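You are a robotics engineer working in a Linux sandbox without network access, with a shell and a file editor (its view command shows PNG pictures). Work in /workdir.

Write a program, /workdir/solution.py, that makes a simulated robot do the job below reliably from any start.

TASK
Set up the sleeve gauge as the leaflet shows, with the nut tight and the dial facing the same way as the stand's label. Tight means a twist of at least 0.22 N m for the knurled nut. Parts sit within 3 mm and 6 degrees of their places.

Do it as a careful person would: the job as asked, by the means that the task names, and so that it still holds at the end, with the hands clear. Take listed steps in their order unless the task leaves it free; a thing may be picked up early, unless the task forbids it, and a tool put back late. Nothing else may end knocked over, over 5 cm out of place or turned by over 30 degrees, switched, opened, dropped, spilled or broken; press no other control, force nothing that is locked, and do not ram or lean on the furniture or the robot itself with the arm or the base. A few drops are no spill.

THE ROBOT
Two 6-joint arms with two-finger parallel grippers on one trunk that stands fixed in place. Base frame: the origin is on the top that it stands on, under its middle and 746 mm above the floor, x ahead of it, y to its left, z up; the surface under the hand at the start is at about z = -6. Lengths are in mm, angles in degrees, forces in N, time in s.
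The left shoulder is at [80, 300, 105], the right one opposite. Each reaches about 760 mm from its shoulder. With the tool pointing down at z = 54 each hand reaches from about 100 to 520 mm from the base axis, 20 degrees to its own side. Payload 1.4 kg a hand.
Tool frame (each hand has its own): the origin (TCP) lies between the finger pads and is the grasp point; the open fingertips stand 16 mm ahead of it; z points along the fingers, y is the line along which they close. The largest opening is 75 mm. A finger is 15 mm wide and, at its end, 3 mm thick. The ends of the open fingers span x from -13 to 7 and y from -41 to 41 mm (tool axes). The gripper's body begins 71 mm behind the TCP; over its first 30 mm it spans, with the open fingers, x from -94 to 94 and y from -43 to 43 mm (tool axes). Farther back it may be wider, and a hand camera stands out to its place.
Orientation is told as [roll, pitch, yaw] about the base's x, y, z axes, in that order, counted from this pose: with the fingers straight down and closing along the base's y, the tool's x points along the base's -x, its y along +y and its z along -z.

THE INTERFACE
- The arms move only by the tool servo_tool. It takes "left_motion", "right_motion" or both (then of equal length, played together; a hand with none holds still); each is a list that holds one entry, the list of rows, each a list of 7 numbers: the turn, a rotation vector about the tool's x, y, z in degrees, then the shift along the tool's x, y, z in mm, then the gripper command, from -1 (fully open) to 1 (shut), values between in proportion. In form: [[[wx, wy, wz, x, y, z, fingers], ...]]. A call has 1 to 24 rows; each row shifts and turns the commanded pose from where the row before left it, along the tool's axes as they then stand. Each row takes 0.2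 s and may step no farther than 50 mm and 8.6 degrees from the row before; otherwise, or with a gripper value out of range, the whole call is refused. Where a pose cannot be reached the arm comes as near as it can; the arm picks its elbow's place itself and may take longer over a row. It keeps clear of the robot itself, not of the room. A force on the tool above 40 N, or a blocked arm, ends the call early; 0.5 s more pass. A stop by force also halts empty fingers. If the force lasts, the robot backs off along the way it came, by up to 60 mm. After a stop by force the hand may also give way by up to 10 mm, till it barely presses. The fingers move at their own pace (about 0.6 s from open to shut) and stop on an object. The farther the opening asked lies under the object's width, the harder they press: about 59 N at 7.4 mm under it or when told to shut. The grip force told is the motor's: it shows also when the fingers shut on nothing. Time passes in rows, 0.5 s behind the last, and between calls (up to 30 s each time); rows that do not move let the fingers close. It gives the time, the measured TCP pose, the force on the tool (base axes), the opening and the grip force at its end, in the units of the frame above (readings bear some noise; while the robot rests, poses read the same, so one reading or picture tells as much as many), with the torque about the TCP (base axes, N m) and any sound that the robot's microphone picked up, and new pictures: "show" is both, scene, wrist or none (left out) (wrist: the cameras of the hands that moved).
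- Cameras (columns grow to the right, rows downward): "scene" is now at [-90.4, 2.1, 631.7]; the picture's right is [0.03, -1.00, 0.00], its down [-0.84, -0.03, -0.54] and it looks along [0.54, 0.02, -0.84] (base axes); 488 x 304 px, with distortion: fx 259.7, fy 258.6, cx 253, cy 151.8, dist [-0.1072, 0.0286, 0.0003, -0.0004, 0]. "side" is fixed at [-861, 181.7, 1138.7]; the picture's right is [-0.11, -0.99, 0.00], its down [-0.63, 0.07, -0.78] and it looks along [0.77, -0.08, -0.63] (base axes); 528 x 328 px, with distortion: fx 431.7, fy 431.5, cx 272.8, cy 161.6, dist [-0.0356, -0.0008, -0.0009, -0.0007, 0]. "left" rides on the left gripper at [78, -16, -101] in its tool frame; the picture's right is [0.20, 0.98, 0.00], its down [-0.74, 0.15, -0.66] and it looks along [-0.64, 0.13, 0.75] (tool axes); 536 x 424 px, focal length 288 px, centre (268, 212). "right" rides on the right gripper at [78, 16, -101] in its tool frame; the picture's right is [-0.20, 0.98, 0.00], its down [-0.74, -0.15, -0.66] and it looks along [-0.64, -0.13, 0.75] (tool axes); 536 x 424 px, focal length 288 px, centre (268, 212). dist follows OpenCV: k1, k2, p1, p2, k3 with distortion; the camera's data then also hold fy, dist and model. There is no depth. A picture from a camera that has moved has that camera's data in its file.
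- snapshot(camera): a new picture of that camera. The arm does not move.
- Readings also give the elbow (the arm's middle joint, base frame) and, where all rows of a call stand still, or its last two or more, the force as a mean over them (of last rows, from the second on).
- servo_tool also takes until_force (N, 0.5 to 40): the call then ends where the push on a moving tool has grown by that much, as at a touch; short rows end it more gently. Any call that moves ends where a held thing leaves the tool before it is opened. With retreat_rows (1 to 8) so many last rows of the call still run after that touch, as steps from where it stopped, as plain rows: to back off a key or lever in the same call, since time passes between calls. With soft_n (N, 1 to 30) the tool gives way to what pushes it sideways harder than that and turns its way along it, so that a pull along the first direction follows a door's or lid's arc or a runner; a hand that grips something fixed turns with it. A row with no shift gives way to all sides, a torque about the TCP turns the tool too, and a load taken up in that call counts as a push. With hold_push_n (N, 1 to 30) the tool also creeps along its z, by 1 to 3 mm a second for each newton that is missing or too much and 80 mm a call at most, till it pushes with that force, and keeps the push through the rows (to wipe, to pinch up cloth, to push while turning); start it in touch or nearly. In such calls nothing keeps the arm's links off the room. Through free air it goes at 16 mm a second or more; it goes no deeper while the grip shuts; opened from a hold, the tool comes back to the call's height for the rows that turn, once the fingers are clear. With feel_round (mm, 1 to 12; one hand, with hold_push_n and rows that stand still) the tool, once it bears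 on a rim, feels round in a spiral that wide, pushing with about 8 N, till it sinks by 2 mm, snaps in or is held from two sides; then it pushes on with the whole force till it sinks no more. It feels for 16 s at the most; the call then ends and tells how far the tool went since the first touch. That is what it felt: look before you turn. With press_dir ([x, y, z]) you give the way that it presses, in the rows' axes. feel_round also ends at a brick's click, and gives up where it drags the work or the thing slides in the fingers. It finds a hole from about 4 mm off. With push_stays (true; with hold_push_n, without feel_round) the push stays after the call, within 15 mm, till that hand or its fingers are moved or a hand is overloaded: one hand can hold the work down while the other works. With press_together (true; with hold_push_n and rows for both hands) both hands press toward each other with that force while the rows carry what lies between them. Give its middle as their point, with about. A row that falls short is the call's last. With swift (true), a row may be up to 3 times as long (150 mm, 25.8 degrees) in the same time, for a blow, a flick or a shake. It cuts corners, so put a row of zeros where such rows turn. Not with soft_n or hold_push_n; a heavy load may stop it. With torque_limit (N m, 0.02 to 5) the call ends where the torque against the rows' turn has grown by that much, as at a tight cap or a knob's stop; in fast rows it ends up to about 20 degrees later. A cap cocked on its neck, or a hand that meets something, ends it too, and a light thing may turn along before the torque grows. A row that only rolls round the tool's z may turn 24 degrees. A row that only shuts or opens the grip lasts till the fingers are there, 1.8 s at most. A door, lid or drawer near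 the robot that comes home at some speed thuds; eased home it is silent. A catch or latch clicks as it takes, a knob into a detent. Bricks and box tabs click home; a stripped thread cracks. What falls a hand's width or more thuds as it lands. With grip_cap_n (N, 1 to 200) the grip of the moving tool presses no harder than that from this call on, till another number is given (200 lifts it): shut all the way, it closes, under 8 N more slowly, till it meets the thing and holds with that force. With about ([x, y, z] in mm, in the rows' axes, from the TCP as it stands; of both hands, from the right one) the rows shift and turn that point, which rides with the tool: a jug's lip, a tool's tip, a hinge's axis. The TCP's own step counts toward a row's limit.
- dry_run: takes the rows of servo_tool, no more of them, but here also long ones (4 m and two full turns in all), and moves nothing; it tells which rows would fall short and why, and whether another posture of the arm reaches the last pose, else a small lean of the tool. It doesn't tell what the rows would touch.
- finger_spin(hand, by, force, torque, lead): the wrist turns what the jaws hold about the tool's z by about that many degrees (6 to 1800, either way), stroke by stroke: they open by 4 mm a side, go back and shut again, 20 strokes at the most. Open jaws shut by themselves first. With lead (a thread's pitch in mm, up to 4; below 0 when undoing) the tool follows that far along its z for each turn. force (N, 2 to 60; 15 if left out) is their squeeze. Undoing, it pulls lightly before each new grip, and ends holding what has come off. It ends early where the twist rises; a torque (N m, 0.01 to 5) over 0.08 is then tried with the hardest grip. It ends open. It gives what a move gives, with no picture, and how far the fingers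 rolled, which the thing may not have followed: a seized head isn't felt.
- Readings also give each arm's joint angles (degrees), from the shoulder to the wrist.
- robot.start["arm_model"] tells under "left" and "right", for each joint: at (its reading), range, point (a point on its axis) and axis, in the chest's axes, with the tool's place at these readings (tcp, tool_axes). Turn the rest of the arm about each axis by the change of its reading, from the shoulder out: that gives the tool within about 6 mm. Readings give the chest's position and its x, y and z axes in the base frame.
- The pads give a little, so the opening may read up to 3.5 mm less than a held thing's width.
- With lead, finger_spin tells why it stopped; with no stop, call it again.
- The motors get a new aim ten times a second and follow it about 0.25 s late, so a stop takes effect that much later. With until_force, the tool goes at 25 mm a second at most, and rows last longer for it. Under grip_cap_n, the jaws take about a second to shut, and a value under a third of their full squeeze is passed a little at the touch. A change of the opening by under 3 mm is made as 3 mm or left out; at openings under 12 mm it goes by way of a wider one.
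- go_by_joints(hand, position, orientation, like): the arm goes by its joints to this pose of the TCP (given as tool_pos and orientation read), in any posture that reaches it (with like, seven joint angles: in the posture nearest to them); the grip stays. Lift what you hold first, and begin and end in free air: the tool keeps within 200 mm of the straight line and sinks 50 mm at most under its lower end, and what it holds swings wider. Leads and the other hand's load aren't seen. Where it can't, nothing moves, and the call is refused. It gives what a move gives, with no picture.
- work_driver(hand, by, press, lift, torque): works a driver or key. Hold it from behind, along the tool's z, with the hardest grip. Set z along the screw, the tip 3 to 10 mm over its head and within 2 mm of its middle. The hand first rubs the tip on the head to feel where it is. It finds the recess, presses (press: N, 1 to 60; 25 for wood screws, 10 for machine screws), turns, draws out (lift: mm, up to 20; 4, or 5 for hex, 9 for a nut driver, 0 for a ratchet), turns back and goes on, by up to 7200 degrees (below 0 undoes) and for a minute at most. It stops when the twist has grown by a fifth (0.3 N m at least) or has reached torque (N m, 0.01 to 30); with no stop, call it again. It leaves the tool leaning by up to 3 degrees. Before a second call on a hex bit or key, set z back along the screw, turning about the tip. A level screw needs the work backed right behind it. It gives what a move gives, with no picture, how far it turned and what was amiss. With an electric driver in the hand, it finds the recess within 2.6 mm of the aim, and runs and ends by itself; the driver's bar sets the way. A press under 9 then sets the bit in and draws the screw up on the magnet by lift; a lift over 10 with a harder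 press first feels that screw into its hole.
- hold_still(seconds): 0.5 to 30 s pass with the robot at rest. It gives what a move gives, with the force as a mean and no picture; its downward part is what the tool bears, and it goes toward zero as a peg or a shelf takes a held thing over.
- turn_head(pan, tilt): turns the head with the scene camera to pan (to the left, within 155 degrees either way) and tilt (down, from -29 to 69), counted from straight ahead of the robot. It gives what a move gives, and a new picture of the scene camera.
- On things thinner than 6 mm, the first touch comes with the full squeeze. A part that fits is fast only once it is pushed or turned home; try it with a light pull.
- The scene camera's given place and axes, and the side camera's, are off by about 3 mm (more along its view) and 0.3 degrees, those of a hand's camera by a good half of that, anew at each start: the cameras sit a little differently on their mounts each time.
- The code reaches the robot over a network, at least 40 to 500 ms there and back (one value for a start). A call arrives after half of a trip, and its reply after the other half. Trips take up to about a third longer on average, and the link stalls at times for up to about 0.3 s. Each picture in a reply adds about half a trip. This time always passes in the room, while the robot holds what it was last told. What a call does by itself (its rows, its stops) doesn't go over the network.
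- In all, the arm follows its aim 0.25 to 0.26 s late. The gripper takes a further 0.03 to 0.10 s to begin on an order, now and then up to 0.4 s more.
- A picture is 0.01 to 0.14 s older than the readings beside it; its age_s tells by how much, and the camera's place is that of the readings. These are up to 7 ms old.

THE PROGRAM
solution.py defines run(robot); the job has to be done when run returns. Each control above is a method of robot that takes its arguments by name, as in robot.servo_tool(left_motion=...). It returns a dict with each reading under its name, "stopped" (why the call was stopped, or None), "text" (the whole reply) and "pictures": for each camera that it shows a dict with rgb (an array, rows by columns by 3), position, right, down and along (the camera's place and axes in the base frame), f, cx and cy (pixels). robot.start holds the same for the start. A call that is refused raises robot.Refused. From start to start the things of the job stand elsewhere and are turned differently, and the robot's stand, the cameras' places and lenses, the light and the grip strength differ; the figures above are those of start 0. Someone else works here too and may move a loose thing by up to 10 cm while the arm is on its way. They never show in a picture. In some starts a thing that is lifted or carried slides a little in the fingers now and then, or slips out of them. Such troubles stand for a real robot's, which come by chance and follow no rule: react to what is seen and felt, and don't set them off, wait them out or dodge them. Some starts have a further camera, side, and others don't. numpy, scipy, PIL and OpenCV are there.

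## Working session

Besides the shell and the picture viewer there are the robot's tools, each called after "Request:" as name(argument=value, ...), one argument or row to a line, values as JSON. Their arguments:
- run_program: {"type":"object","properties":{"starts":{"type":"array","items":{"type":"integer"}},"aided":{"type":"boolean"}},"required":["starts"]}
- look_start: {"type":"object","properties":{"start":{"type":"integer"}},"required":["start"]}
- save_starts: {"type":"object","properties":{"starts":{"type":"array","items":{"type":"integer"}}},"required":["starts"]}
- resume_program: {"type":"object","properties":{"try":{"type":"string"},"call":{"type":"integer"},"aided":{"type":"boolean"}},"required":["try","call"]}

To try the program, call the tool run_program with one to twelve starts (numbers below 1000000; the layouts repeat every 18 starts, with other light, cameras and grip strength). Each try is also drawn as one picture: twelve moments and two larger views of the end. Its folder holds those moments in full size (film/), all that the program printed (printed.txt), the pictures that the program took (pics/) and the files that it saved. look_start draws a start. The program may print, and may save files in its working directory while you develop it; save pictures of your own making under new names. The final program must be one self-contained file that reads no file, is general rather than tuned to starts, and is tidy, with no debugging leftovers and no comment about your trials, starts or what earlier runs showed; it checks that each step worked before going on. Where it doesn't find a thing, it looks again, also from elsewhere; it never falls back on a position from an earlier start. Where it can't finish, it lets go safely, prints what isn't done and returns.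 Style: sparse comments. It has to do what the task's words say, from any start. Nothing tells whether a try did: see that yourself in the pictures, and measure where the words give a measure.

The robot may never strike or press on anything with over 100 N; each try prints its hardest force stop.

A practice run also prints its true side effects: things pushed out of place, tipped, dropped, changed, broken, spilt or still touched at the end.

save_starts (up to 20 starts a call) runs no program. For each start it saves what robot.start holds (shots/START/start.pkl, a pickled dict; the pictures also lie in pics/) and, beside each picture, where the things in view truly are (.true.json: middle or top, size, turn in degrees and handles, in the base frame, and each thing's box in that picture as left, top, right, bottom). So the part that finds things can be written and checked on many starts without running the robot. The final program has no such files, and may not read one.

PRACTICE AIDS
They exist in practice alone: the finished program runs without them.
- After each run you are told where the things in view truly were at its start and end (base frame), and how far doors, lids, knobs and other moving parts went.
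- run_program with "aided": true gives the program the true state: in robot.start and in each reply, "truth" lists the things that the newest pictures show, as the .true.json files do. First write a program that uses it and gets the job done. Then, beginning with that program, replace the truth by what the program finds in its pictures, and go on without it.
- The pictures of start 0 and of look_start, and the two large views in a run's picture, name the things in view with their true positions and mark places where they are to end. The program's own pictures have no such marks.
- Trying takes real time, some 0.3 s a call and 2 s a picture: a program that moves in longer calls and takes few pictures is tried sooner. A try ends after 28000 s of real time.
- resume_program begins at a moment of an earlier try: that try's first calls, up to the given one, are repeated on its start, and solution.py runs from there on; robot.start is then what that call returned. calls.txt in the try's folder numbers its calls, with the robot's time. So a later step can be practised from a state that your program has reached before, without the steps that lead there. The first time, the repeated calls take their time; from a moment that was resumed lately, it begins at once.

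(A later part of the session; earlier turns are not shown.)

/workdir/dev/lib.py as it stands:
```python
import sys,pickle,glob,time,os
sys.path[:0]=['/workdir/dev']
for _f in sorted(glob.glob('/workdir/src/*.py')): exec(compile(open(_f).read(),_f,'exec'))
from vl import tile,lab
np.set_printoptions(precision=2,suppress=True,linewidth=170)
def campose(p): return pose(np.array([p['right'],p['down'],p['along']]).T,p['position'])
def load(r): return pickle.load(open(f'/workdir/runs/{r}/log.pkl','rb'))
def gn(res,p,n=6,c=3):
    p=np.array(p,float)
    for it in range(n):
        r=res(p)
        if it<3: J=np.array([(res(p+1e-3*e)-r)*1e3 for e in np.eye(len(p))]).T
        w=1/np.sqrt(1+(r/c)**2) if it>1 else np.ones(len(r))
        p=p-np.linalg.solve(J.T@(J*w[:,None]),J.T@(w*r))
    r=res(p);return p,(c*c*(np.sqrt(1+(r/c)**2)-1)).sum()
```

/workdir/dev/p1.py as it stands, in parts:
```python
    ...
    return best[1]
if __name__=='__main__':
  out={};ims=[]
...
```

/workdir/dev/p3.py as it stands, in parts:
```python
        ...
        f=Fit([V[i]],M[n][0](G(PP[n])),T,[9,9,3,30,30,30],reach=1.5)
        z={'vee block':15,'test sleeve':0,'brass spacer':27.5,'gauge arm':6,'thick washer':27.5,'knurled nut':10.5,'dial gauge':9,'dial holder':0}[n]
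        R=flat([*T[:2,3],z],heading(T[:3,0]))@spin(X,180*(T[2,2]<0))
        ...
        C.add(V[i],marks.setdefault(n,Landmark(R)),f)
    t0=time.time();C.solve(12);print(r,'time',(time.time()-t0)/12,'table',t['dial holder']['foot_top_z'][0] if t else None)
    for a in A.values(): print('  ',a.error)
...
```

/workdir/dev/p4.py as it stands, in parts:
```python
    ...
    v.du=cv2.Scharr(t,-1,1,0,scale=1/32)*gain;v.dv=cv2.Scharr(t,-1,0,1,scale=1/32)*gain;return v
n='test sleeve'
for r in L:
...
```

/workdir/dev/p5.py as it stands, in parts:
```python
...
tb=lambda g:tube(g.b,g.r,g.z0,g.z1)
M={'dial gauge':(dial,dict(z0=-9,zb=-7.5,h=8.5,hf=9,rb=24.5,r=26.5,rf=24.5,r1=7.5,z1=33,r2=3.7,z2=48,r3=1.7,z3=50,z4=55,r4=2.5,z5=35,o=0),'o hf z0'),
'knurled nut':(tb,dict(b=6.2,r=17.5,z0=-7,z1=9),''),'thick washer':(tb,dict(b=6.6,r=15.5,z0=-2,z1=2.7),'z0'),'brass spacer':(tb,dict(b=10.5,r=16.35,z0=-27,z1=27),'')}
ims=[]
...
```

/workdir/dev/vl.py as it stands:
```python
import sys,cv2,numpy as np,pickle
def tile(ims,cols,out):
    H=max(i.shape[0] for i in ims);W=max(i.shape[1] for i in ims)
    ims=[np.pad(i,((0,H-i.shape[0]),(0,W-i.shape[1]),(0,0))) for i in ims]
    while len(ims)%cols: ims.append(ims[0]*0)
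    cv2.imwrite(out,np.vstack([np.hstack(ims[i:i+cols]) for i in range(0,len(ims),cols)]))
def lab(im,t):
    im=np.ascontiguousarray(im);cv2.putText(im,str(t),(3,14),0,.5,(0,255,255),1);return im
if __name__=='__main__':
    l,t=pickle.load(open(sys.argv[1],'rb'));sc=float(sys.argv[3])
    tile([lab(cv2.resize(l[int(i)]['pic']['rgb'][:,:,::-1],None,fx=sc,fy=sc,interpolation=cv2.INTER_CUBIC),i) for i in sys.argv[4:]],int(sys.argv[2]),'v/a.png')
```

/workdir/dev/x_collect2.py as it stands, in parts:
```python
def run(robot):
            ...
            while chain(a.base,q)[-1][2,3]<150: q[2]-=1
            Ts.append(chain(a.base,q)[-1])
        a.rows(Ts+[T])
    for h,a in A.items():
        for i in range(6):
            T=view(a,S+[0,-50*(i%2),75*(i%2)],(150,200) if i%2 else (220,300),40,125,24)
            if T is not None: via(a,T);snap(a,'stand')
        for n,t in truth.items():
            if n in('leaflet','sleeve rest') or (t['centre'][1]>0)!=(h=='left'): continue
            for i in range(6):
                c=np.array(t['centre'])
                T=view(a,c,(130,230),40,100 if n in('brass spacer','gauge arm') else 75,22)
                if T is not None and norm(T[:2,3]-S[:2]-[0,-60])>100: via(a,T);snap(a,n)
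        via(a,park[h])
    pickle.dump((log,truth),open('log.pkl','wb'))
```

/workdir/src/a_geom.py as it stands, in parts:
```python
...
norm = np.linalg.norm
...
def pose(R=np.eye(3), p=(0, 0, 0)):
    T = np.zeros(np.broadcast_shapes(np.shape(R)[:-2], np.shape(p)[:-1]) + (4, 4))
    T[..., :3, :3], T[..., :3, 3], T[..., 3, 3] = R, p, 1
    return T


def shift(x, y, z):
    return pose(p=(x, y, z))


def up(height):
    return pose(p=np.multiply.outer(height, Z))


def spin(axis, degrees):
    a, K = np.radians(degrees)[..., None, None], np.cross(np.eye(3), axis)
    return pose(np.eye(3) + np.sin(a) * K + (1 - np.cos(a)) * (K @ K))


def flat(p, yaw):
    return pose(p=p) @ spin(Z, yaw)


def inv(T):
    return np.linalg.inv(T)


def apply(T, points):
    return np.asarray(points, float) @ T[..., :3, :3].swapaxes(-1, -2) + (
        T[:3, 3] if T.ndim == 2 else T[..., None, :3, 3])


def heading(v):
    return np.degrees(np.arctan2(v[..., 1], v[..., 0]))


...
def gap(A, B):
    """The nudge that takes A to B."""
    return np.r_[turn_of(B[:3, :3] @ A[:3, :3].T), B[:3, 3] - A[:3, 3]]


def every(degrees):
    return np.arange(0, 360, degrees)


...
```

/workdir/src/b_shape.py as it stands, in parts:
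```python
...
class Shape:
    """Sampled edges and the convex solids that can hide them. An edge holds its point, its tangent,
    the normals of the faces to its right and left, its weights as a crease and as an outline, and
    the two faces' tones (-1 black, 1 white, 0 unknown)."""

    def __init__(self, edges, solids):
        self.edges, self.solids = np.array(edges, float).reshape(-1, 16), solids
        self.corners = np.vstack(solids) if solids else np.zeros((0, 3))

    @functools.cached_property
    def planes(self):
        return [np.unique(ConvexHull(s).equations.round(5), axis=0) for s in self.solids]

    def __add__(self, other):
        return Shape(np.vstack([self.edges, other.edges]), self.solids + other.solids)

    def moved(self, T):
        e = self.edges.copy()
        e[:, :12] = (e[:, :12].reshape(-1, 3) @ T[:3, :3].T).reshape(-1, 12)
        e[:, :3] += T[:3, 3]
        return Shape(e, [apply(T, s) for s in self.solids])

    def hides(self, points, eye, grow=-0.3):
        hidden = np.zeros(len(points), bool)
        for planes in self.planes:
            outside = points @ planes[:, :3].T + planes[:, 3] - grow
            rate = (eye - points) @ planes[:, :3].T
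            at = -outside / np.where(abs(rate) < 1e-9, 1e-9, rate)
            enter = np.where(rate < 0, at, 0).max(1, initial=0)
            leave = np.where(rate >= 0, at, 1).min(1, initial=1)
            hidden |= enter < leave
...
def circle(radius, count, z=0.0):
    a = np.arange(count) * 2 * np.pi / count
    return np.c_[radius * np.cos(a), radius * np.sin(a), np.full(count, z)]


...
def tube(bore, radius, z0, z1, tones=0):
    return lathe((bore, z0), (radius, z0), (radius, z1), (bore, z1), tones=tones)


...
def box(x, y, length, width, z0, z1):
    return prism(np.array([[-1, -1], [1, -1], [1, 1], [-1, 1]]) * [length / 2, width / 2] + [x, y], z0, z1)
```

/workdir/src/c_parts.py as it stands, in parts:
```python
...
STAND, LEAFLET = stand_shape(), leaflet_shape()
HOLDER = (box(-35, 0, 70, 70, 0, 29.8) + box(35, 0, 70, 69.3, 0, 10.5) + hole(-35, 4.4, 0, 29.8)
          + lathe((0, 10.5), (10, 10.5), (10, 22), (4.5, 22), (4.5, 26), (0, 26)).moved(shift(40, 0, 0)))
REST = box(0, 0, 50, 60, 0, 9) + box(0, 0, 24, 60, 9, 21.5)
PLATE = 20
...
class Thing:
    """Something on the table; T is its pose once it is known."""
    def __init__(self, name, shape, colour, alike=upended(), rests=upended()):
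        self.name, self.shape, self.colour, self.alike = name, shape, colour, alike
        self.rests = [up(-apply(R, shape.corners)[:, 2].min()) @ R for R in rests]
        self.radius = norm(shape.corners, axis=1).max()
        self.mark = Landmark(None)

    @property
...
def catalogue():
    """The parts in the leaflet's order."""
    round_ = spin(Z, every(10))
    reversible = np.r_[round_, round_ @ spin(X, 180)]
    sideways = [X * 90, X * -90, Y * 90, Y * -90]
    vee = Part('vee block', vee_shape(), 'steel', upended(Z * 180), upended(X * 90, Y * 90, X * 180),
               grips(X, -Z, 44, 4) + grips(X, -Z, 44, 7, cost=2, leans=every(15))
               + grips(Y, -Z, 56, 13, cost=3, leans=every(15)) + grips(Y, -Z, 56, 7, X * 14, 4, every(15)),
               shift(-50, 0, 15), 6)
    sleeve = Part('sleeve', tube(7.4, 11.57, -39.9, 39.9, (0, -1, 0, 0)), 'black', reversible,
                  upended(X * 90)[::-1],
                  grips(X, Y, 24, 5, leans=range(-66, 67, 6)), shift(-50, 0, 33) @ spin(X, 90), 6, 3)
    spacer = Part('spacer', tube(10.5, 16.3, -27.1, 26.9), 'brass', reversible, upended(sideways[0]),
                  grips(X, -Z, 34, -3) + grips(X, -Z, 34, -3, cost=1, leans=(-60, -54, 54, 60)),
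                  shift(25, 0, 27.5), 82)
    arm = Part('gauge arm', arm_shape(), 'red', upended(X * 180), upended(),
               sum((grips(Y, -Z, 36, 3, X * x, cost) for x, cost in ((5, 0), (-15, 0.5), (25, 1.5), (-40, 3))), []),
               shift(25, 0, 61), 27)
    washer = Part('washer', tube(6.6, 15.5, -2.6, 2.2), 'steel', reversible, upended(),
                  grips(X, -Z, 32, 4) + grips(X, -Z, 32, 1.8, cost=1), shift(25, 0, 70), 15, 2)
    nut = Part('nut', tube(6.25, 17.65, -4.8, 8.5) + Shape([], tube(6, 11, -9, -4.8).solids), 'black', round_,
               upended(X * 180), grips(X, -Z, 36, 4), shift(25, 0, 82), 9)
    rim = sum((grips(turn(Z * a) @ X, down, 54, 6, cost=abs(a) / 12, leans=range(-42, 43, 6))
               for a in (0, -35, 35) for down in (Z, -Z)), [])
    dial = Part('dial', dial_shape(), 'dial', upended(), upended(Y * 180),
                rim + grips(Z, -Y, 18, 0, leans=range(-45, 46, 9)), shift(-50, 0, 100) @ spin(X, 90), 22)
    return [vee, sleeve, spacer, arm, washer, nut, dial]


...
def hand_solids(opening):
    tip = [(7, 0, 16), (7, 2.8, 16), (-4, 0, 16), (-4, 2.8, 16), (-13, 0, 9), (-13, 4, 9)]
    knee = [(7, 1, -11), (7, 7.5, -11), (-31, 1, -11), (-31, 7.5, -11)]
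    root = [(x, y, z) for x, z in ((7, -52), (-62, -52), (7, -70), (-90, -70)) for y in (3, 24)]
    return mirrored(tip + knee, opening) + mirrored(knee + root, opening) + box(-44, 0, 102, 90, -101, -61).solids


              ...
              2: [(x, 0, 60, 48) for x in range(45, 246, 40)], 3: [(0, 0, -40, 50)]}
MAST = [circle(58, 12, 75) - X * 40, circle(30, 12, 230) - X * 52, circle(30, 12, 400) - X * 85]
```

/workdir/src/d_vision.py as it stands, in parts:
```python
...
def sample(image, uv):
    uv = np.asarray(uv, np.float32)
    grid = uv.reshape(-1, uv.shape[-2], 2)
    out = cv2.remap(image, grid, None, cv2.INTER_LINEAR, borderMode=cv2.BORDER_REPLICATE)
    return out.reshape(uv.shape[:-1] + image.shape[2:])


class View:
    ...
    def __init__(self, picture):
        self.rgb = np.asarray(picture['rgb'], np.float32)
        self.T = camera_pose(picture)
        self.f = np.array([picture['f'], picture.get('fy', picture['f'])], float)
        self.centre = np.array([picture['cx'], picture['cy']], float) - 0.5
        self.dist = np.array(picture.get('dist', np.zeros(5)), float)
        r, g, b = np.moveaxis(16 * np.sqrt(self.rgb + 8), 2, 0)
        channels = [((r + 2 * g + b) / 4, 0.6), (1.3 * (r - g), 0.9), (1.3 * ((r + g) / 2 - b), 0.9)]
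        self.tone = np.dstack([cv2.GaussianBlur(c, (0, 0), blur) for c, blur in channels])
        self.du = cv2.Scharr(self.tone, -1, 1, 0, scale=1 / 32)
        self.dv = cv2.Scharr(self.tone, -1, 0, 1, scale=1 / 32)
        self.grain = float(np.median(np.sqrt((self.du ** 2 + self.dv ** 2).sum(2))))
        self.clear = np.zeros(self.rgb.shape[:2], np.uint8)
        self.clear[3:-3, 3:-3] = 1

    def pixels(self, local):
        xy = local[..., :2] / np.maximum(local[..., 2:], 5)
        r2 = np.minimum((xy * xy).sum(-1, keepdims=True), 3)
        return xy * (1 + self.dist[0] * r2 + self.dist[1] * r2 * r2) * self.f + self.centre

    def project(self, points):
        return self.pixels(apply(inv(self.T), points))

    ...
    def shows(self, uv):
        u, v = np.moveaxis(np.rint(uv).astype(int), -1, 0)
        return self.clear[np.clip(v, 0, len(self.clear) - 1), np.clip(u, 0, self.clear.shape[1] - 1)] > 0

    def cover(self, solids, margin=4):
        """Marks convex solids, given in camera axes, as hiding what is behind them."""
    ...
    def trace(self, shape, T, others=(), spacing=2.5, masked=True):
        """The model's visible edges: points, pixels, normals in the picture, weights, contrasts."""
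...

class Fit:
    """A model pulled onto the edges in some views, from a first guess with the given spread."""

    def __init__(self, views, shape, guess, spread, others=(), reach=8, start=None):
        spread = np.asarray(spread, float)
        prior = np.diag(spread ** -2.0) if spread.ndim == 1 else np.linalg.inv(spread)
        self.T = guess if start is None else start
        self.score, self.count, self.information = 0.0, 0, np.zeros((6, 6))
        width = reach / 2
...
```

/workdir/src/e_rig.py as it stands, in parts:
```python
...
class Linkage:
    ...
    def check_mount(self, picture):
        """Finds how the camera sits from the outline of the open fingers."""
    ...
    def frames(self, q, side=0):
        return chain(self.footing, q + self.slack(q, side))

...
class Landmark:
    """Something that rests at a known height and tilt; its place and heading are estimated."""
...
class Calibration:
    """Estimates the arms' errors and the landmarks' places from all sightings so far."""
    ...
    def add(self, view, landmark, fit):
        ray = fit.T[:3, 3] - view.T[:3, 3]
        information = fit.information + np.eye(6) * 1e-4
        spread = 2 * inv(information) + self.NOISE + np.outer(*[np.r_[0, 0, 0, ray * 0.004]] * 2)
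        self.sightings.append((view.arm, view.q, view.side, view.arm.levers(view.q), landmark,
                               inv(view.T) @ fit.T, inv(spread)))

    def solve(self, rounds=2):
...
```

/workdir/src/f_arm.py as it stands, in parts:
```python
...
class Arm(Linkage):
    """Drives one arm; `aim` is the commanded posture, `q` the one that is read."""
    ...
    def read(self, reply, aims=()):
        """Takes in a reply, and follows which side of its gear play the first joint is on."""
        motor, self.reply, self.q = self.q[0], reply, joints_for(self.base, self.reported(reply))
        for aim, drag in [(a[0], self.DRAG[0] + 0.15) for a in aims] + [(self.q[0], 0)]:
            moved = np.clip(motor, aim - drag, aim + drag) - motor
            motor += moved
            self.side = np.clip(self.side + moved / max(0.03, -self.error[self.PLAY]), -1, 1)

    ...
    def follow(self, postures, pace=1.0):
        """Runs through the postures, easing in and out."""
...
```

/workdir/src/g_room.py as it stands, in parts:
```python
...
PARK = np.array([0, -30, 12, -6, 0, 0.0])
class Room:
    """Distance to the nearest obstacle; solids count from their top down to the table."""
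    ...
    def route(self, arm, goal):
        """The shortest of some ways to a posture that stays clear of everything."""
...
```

```bash
cd /workdir
python - <<'E'
s=open('/workdir/src/d_vision.py').read()
s=s.replace('''class Fit:''','''def outline_match(views, shape, T, offsets):
    """How well the model's edges lie on the pictures' edges, for each shift of the pose T."""
    found, shown, whole = 0, 0, 1
    for view in views:
        _, uv, normals, weight, _ = view.trace(shape, T, spacing=5, masked=False)
        moves = view.project(T[:3, 3] + offsets) - view.project(T[:3, 3])
        u, v = np.moveaxis(np.rint(uv + moves[:, None]).astype(int), 2, 0)
        pixel = np.ravel_multi_index((v, u), view.clear.shape, 'clip')
        found = found + view.response[np.rint(heading(normals) / 22.5).astype(int) % 8, pixel] @ weight / 100
        shown, whole = shown + view.clear.ravel()[pixel] @ weight, max(whole, weight.sum())
    return found / np.maximum(shown, 0.6 * whole)


def search(views, shape, poses, radius, step=3.0, count=3):
    """The best few of these poses, each shifted over the table by up to radius."""
    line = np.arange(-(radius // step), radius // step + 1) * step
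    offsets = np.array(list(itertools.product(line, line, [0])))
    scores = np.array([outline_match(views, shape, T, offsets) for T in poses])
    found = []
    for i in np.argsort(-scores.max(1)):
        T = pose(p=offsets[scores[i].argmax()]) @ poses[i]
        if len(found) < count and all(norm(gap(T, other)) > 16 for _, other in found):
            found.append((scores[i].max(), T))
    return found


class Fit:''')
s=s.replace('''    def pixels(self, local):''','''    @functools.cached_property
    def response(self):
        """For eight directions, how strong an edge runs near each pixel, less the clutter round it."""
        uu, vv, uv = (cv2.GaussianBlur((a * b).sum(2), (0, 0), 0.7) for a, b in
                      ((self.du, self.du), (self.dv, self.dv), (self.du, self.dv)))
        maps = []
        for a in np.radians(every(45)):
            bias = (uu - vv) * float(np.cos(a)) + 2 * uv * float(np.sin(a))
            power = (np.sqrt(abs(uu + vv + bias) / 2) - 1.5 * np.sqrt(abs(uu + vv - bias) / 2) - 0.5).clip(0)
            maps.append(cv2.blur(cv2.dilate(power / (power + 2.5) * self.clear, np.ones((3, 3))), (3, 3)))
        clutter = cv2.blur(np.mean(maps, 0), (21, 21))
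        return (100 * (maps - clutter) * self.clear).astype(np.int8).reshape(8, -1)

    def pixels(self, local):''')
s=s.replace("self.tone = np.dstack","tone = np.dstack").replace("cv2.Scharr(self.tone","cv2.Scharr(tone")
s=s.replace('''    def project(self, points):
        return self.pixels(apply(inv(self.T), points))''','''    def project(self, points):
        return self.pixels((points - self.T[:3, 3]) @ self.T[:3, :3])''')
open('/workdir/src/d_vision.py','w').write(s)
E
cat > src/h_scene.py <<'E'


# --------------------------------------------------------------- the scene

SURVEY = np.array([[10, -20, 10, -11, -20, 55], [-45, -5, -10, -6, -5, 70], [-63, -20, 15, -11, -10, 70],
                   [-63, -20, 20, -11, 45, -105], [-35, -5, 5, -11, 30, -105], [-10, 0, 0, -6, 30, -110],
                   [-5, -10, 25, -26, 35, -105]], float)
TABLE = np.moveaxis(np.mgrid[-90:810:3, -720:720:3, 0:1][..., 0], 0, 2).astype(np.float32)


def ramp(value, low, high):
    return np.clip((value - low) / (high - low), 0, 1)


def likeness(colour, hues):
    """How much brightness, redness and yellowness (logarithms, against the table) look like a material."""
    bright, red, yellow = np.moveaxis(hues, -1, 0)
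    warm = red + yellow
    black = ramp(bright, -0.4, -0.9) * ramp(warm, 0.25, 0.05)
    return {'blue': lambda: ramp(warm, -0.3, -0.5) * ramp(yellow, -0.05, -0.2),
            'red': lambda: ramp(red, 0.4, 0.7),
            'wood': lambda: ramp(warm, 0.15, 0.35) * ramp(red, 0.6, 0.4),
            'brass': lambda: ramp(yellow, 0.2, 0.6) * ramp(red, 0.6, 0.4),
            'black': lambda: np.maximum(black, 0.5 * ramp(warm, -0.1, -0.25)),
            'dial': lambda: np.maximum(black, ramp(warm, -0.03, -0.12) * ramp(bright, -0.3, 0.1)),
            'steel': lambda: ramp(warm, -0.04, -0.18),
            'table': lambda: ramp(np.hypot(red, yellow), 0.14, 0.07)}[colour]()


class HandView(View):
    def __init__(self, arm):
        super().__init__(arm.picture())
        self.arm, self.q, self.side = arm, arm.q, arm.side
        self.cover([apply(inv(arm.camera), solid) for solid in hand_solids(arm.width)], 3)
        self.place()

    def place(self):
        self.T = self.arm.frames(self.q, self.side)[-1] @ self.arm.camera

    @functools.cached_property
    def hues(self):
        r, g, b = np.moveaxis(np.log(cv2.GaussianBlur(self.rgb, (0, 0), 1) + 10), 2, 0)
        return np.dstack([g - float(np.percentile(g[self.clear > 0], 70)), r - g, g - b])

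    def looks_like(self, colour, points):
        uv = self.project(points)
        return likeness(colour, sample(self.hues, uv) - self.arm.table_hue), self.shows(uv)

    def worth(self, points, others=()):
        """How well the view shows these points."""
        seen = self.shows(self.project(points))
        for shape, T in others:
            seen[seen] = ~shape.hides(apply(inv(T), points[seen]), apply(inv(T), self.T[:3, 3]))
        return seen.mean() ** 2 * 300 / norm(points.mean(0) - self.T[:3, 3])


class Scene:
    """What is known of the table, and the looking that keeps it up to date."""

    def __init__(self, robot):
        self.robot = robot
        self.arms = [Arm(robot, hand) for hand in ('left', 'right')]
        self.calibration = Calibration(self.arms)
        self.parts = catalogue()
        self.vee, self.sleeve, self.spacer, self.beam, self.washer, self.nut, self.dial = self.parts
        self.stand, self.leaflet = Thing('stand', STAND, 'blue'), Thing('leaflet', LEAFLET, None)
        self.holder, self.rest = Thing('dial holder', HOLDER, 'wood'), Thing('sleeve rest', REST, 'wood')
        self.stand.rests = [up(PLATE)]
        self.things = [self.stand, self.leaflet, self.holder, self.rest, *self.parts]
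        self.views = []
        self.feet = Shape([], MAST + [apply(arm.base @ up(-100), solid) for arm in self.arms
                                      for solid in (tube(0, 52, 0, 145) + box(0, 0, 84, 204, 0, 8)).solids])
        unknown = box(350, 0, 700, 1400, 0, 100) + box(750, 0, 560, 1400, 0, 268) + box(750, 0, 660, 1400, 0, 170)
        self.fixed = Room(self.feet.solids + unknown.solids)

    def other(self, arm):
        return self.arms[arm is self.arms[0]]

    def others(self, *but):
        return [(t.shape, t.T) for t in self.things if t.T is not None and t not in but]

    def look(self, arm):
        self.views = self.views[-24:] + [HandView(arm)]
        return self.views[-1]

    def recalibrate(self, rounds=2):
        self.calibration.solve(rounds)
        for view in self.views:
            view.place()

    def best_views(self, views, thing, centre, count):
        points = np.vstack([circle(r * thing.radius, 8) for r in (0.4, 0.9)]) + centre
        blocks = [(self.feet, np.eye(4))] + [(LEAFLET, self.leaflet.T)] * (self.leaflet.T is not None)
        worth = np.array([view.worth(points, blocks) for view in views])
        return [views[i] for i in np.argsort(-worth)[:count] if worth[i] > max(0.08, 0.3 * worth.max())]

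    def chart(self, views, colour, height):
        """A map of the table that tells where the views show this material."""
        found, shown = 0, 0.3
        for view in views:
            like, seen = view.looks_like(colour, TABLE + Z * height)
            weight = seen * (400 / norm(TABLE - view.T[:3, 3], axis=2)) ** 2
            found, shown = found + like * weight, shown + weight
        return (found / shown).astype(np.float32)

    def taken(self, *but):
        """A map of the table that tells where known things stand."""
        mask = np.zeros(TABLE.shape[:2], np.uint8)
        for shape, T in self.others(*but) + [(self.feet, np.eye(4))]:
            for solid in shape.solids:
                cells = np.rint((apply(T, solid) - TABLE[0, 0]) / 3).astype(np.int32)
                cv2.fillConvexPoly(mask, cv2.convexHull(cells[:, [1, 0]].copy()), 1)
        return cv2.dilate(mask, np.ones((5, 5))) > 0

    def blobs(self, views, thing, count):
        """Likely places for a thing, by its colour."""
        size = np.ptp(apply(thing.rests[0], thing.shape.corners), axis=0)
        chart = self.chart(views, thing.colour, min(0.7 * size[2], 25))
        taken, blur = self.taken(thing, self.rest), np.sqrt(size[0] * size[1]) / 10
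        chart[taken] = 0
        chart = (cv2.GaussianBlur(chart, (0, 0), blur) - cv2.GaussianBlur(chart, (0, 0), 2.5 * blur)) * ~taken
        peaks = (chart == ndimage.maximum_filter(chart, 15)) & (chart > 0.04)
        return TABLE[peaks][np.argsort(-chart[peaks])[:count]].astype(float)

    def judge(self, views, thing, T, spread):
        """Fits a thing in each view by itself; gives a score for edges and colour, and the fits."""
        others = [(shape, at) for shape, at in self.others(thing) if norm((at - T)[:3, 3]) < 220]
        fits = [Fit([view], thing.shape, T, spread, others) for view in views]
        counts = np.array([fit.count for fit in fits]) + 1e-6
        likes = [view.looks_like(thing.colour, apply(fit.T, thing.inside)) for view, fit in zip(views, fits)]
        colour = sum(like @ seen for like, seen in likes) / (sum(seen.sum() for _, seen in likes) + 1)
        edges = counts @ [fit.score for fit in fits] / max(counts.sum(), 40)
        return edges * min(1, 0.3 + 1.5 * colour), list(zip(views, fits)), edges, colour

    def locate(self, views, thing, places, rests, radius=18, spread=(1, 1, 4, 4, 4, 3)):
        """The best score, pose and fits for a thing lying in one of these ways near one of these places."""
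        guesses = []
        for place in places:
            near = self.best_views(views, thing, place + Z * 15, 4)
            poses = [flat(place, yaw) @ rest for rest in rests for yaw in thing.headings(rest)]
            guesses += [(*guess, near) for guess in search(near[:3], thing.shape, poses, radius)] if near else []
        best = (0, None, [])
        for match, T, near in sorted(guesses, key=lambda g: -g[0])[:5]:
            T = Fit(near, thing.shape, T, [0.01, 0.01, 5, 5, 5, 0.01]).T
            score, fits, edges, colour = self.judge(near, thing, T, spread)
            note('   ', thing.name, T[:3, 3].round(), f'{heading(T[:3, 0]):.0f} match {match:.2f} edges {edges:.2f} colour {colour:.2f} n {len(near)}')
            best = max(best, (score, T, fits), key=lambda b: b[0])
        return best

    def adopt(self, thing, T, fits):
        thing.T = T
        for view, fit in fits:
            if fit.score > 0.33 and fit.count > 30:
                self.calibration.add(view, thing.mark, fit)
        self.recalibrate(3)

    def find_stand(self, arm):
        """The arm is not calibrated yet, so each view is searched by itself."""
        stand, spread = self.stand, [3, 3, 4, 12, 12, 12]
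        views = [view for view in self.views if view.arm is arm]
        places = self.blobs(self.views, stand, 3) if stand.T is None else [stand.T[:3, 3] * [1, 1, 0]]
        for place in places:
            found = 0
            for view in self.best_views(views, stand, place, 5):
                yaws = every(5) if stand.T is None else heading(stand.T[:3, 0]) + np.arange(-8, 9, 4)
                guesses = search([view], STAND, flat(place + Z * PLATE, yaws), 56, 4)
                fit = max((Fit([view], STAND, T, spread, reach=12) for _, T in guesses), key=lambda f: f.score)
                note('    stand', arm.hand, fit.T[:3, 3].round(), f'{heading(fit.T[:3, 0]):.0f} match {guesses[0][0]:.2f} {fit.score:.2f}', fit.count)
                if fit.score > 0.36 and fit.count > 120:
                    if stand.T is None:
                        stand.T = flat(np.r_[fit.T[:2, 3], PLATE], heading(fit.T[:3, 0]))
                    self.calibration.add(view, stand.mark, fit)
                    self.recalibrate(6)
                    found, place = found + 1, stand.T[:3, 3] * [1, 1, 0]
            if found:
                return True
        return False

    def find_leaflet(self):
        """Its foot is a long straight edge on the table with white beyond it."""
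        found, shown = 0, 0.5
        for view in self.views:
            uv = view.project(TABLE + Z * 2)
            seen = cv2.erode(view.shows(uv).astype(np.uint8), np.ones((3, 3)))[..., None]
            found, shown = found + np.dstack(np.gradient(sample(view.hues, uv)[..., 0])) * seen, shown + seen
        slopes, lines = (found / shown).astype(np.float32), []
        grid = np.moveaxis(np.mgrid[-600:600:6, 330:800:3, 0:1][..., 0], 0, 2)
        for yaw in np.arange(-170, -9, 1.0):
            points = apply(spin(Z, yaw), grid)
            rise = sample(slopes, (points - TABLE[0, 0])[..., [1, 0]] / 3) @ spin(Z, yaw)[:2, 1]
            score = ndimage.uniform_filter1d(np.tanh(rise / 0.04), 70, axis=0, mode='constant')
            lines.append((score.max(), flat(points.reshape(-1, 3)[score.argmax()], yaw)))
        strength, T = max(lines, key=lambda line: line[0])
        poses = [T @ shift(x, 96, 0) for x in range(-100, 101, 20)]
        views = [view for view in self.views if len(view.trace(LEAFLET, poses[5])[0]) > 30]
        if strength > 0.3 and views:
            guess = search(views, LEAFLET, poses, 12)[0][1]
            fit = Fit(views, LEAFLET, guess, [0.01, 0.01, 2, 8, 8, 0.01])
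            self.leaflet.T = fit.T
            note('    leaflet', strength, fit.score)

    def survey(self):
        for arm in self.arms:
            arm.check_mount(self.robot.start['pictures'][arm.hand])
            arm.follow([np.r_[arm.q[0], PARK[1:]], PARK])
        for arm in self.arms:
            hues = []
            for q in SURVEY * [arm.out, 1, 1, 1, arm.out, arm.out]:
                arm.follow(self.fixed.route(arm, q))
                view = self.look(arm)
                uv = view.project(TABLE[70:200:3, 110:370:3])
                hues.append(sample(view.hues, uv)[view.shows(uv)])
            arm.table_hue = np.median(np.vstack(hues), 0) * [0, 1, 1]
            arm.follow([PARK])
        for arm in self.arms:
            self.find_stand(arm)
        self.find_leaflet()
        for thing in (self.beam, self.holder, self.spacer, self.sleeve, self.dial, self.vee, self.nut):
            rests = [up(29) @ spin(X, 90)] if thing is self.sleeve else thing.rests[:1 + (thing is self.dial)]
            score, T, fits = self.locate(self.views, thing, self.blobs(self.views, thing, 4), rests)
            if score > 0.3:
                self.adopt(thing, T, fits)
E
python - <<'E'
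s=open('/workdir/src/c_parts.py').read()
s=s.replace('''        self.mark = Landmark(None)
''','''        self.inside = 0.8 * shape.edges[::len(shape.edges) // 60, :3] + 0.2 * shape.edges[:, :3].mean(0)
        self.mark = Landmark(None)

    def headings(self, rest):
        """The headings that tell apart for this way of lying."""
        same = ((rest @ self.alike @ inv(rest))[:, 2, 2] > 0.999).sum()
        return np.arange(0, 360 / same, 5 if self.radius > 60 else 10)
''')
s=s.replace("MAST = [circle(58, 12, 75) - X * 40, circle(30, 12, 230) - X * 52, circle(30, 12, 400) - X * 85]","MAST = [tube(0, radius, 0, top).solids[0] + X * x for radius, top, x in ((58, 75, -40), (30, 230, -52), (30, 400, -85))]")
open('/workdir/src/c_parts.py','w').write(s)
E
cat > dev/d1.py <<'E'
import lib
from lib import *
lib.note=print if '-v' in sys.argv else lambda *a:0
NAMES={'vee block':'vee block','sleeve':'test sleeve','spacer':'brass spacer','gauge arm':'gauge arm','washer':'thick washer','nut':'knurled nut','dial':'dial gauge','dial holder':'dial holder','leaflet':'leaflet','sleeve rest':'sleeve rest'}
def replay(r):
    log,start,sc=load(r);it=iter(log);truth={t['name']:t for x in log+[sc] for t in x['truth']}
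    def picture(a): x=next(it);a.q,a.side=x['q'],x['side'];return x['pic']
    Arm.picture=picture;Arm.follow=lambda *a:0;Room.route=lambda *a:0
    S=Scene(type('R',(),dict(start=start)));t=time.time();S.survey();return S,truth,time.time()-t
if __name__=='__main__':
  for n in sys.argv[1:]:
    if n=='-v': continue
    r=os.path.basename(glob.glob(f'runs/01[01]_start{n}')[0]);S,truth,t=replay(r);o=[]
    for th in S.things:
        if th.name in NAMES and th.name not in('washer','sleeve rest'):
            c={'gauge arm':(-12.5,0,0),'dial':(0,-10,0)}.get(th.name,(0,0,0))
            o.append(th.name[:6]+(' NONE' if th.T is None else ' %d,%d'%tuple(np.rint((apply(th.T,c)-truth[NAMES[th.name]]['centre'])[:2]))))
    print(n,f'{t:.0f}s stand',S.stand.T[:2,3].round(),heading(S.stand.T[:3,0]).round(),'dz %.1f'%(S.arms[0].error[15]+truth['dial holder']['foot_top_z'][0]),' | '.join(o))
E
OMP_NUM_THREADS=1 python dev/d1.py -v 8
```

```text
    stand left [298.  62.  15.] -79 match 0.23 0.56 602
    stand left [306.  43.  22.] -79 match 0.51 0.57 469
    stand right [287.  33.   2.] -75 match 0.45 0.59 477
    stand right [311.  59.  21.] -76 match 0.53 0.67 439
    leaflet 0.9627450921970484 0.46049150413601947
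    gauge arm [ 196. -114.    6.] 118 match 0.54 edges 0.69 colour 0.95 n 3
    gauge arm [ 208. -136.    6.] -62 match 0.44 edges 0.80 colour 0.89 n 4
    gauge arm [ 197. -117.    6.] -62 match 0.37 edges 0.46 colour 0.87 n 3
    gauge arm [ 207. -135.    6.] 118 match 0.30 edges 0.53 colour 0.80 n 4
    gauge arm [ 236. -186.    6.] 120 match 0.27 edges 0.29 colour 0.53 n 4
    dial holder [ 468. -162.    0.] -59 match 0.50 edges 0.61 colour 0.67 n 4
    dial holder [ 467. -162.    0.] 114 match 0.26 edges 0.26 colour 0.94 n 4
    dial holder [ 465. -162.    0.] 108 match 0.14 edges 0.23 colour 0.94 n 4
    dial holder [173. 322.  -0.] 164 match 0.12 edges 0.25 colour 0.14 n 4
    dial holder [196. 326.  -0.] 54 match 0.11 edges 0.13 colour 0.15 n 4
    spacer [328. 206.  27.] 4 match 0.56 edges 0.73 colour 0.90 n 4
    spacer [213. 307.  27.] 2 match 0.12 edges 0.15 colour 0.03 n 4
    sleeve [205. 336.  29.] 68 match 0.40 edges 0.71 colour 0.86 n 4
    sleeve [208. 344.  29.] 52 match 0.25 edges 0.33 colour 0.61 n 4
    sleeve [129. 181.  29.] 138 match 0.20 edges 0.21 colour 0.36 n 2
    sleeve [145. 178.  29.] 130 match 0.17 edges 0.20 colour 0.51 n 2
    sleeve [147. 166.  29.] 143 match 0.15 edges 0.16 colour 0.34 n 2
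    dial [ 296. -186.    9.] -123 match 0.53 edges 0.57 colour 0.77 n 4
    dial [ 295. -186.    9.] 57 match 0.52 edges 0.56 colour 0.77 n 4
    dial [ 295. -186.    9.] -11 match 0.49 edges 0.50 colour 0.69 n 4
    dial [139. 162.   9.] 63 match 0.19 edges 0.19 colour 0.36 n 2
    dial [138. 163.   9.] -116 match 0.19 edges 0.16 colour 0.36 n 2
    vee block [134. 171.  15.] 138 match 0.50 edges 0.66 colour 0.66 n 2
    vee block [ 153. -679.   15.] 104 match 0.26 edges 0.23 colour 0.35 n 1
    vee block [ 142. -680.   15.] 97 match 0.23 edges 0.16 colour 0.33 n 1
    vee block [734. 556.  15.] 36 match 0.17 edges 0.32 colour 0.99 n 3
    vee block [129. 176.  15.] 131 match 0.15 edges 0.66 colour 0.66 n 2
    nut [180.   6.   9.] 5 match 0.61 edges 0.68 colour 0.99 n 2
    nut [ 39. -23.   9.] 0 match 0.21 edges 0.32 colour 0.61 n 1
    nut [ 105. -334.    9.] 0 match 0.11 edges 0.13 colour 0.98 n 1
    nut [ 776. -567.    9.] 0 match 0.07 edges 0.10 colour 0.98 n 2
8 10s stand [312.  55.] -76.0 dz -1.4 leafle 14,7 | dial h 15,5 | vee bl 11,-1 | sleeve 8,0 | spacer 10,1 | gauge  15,1 | nut 13,0 | dial 16,2
```

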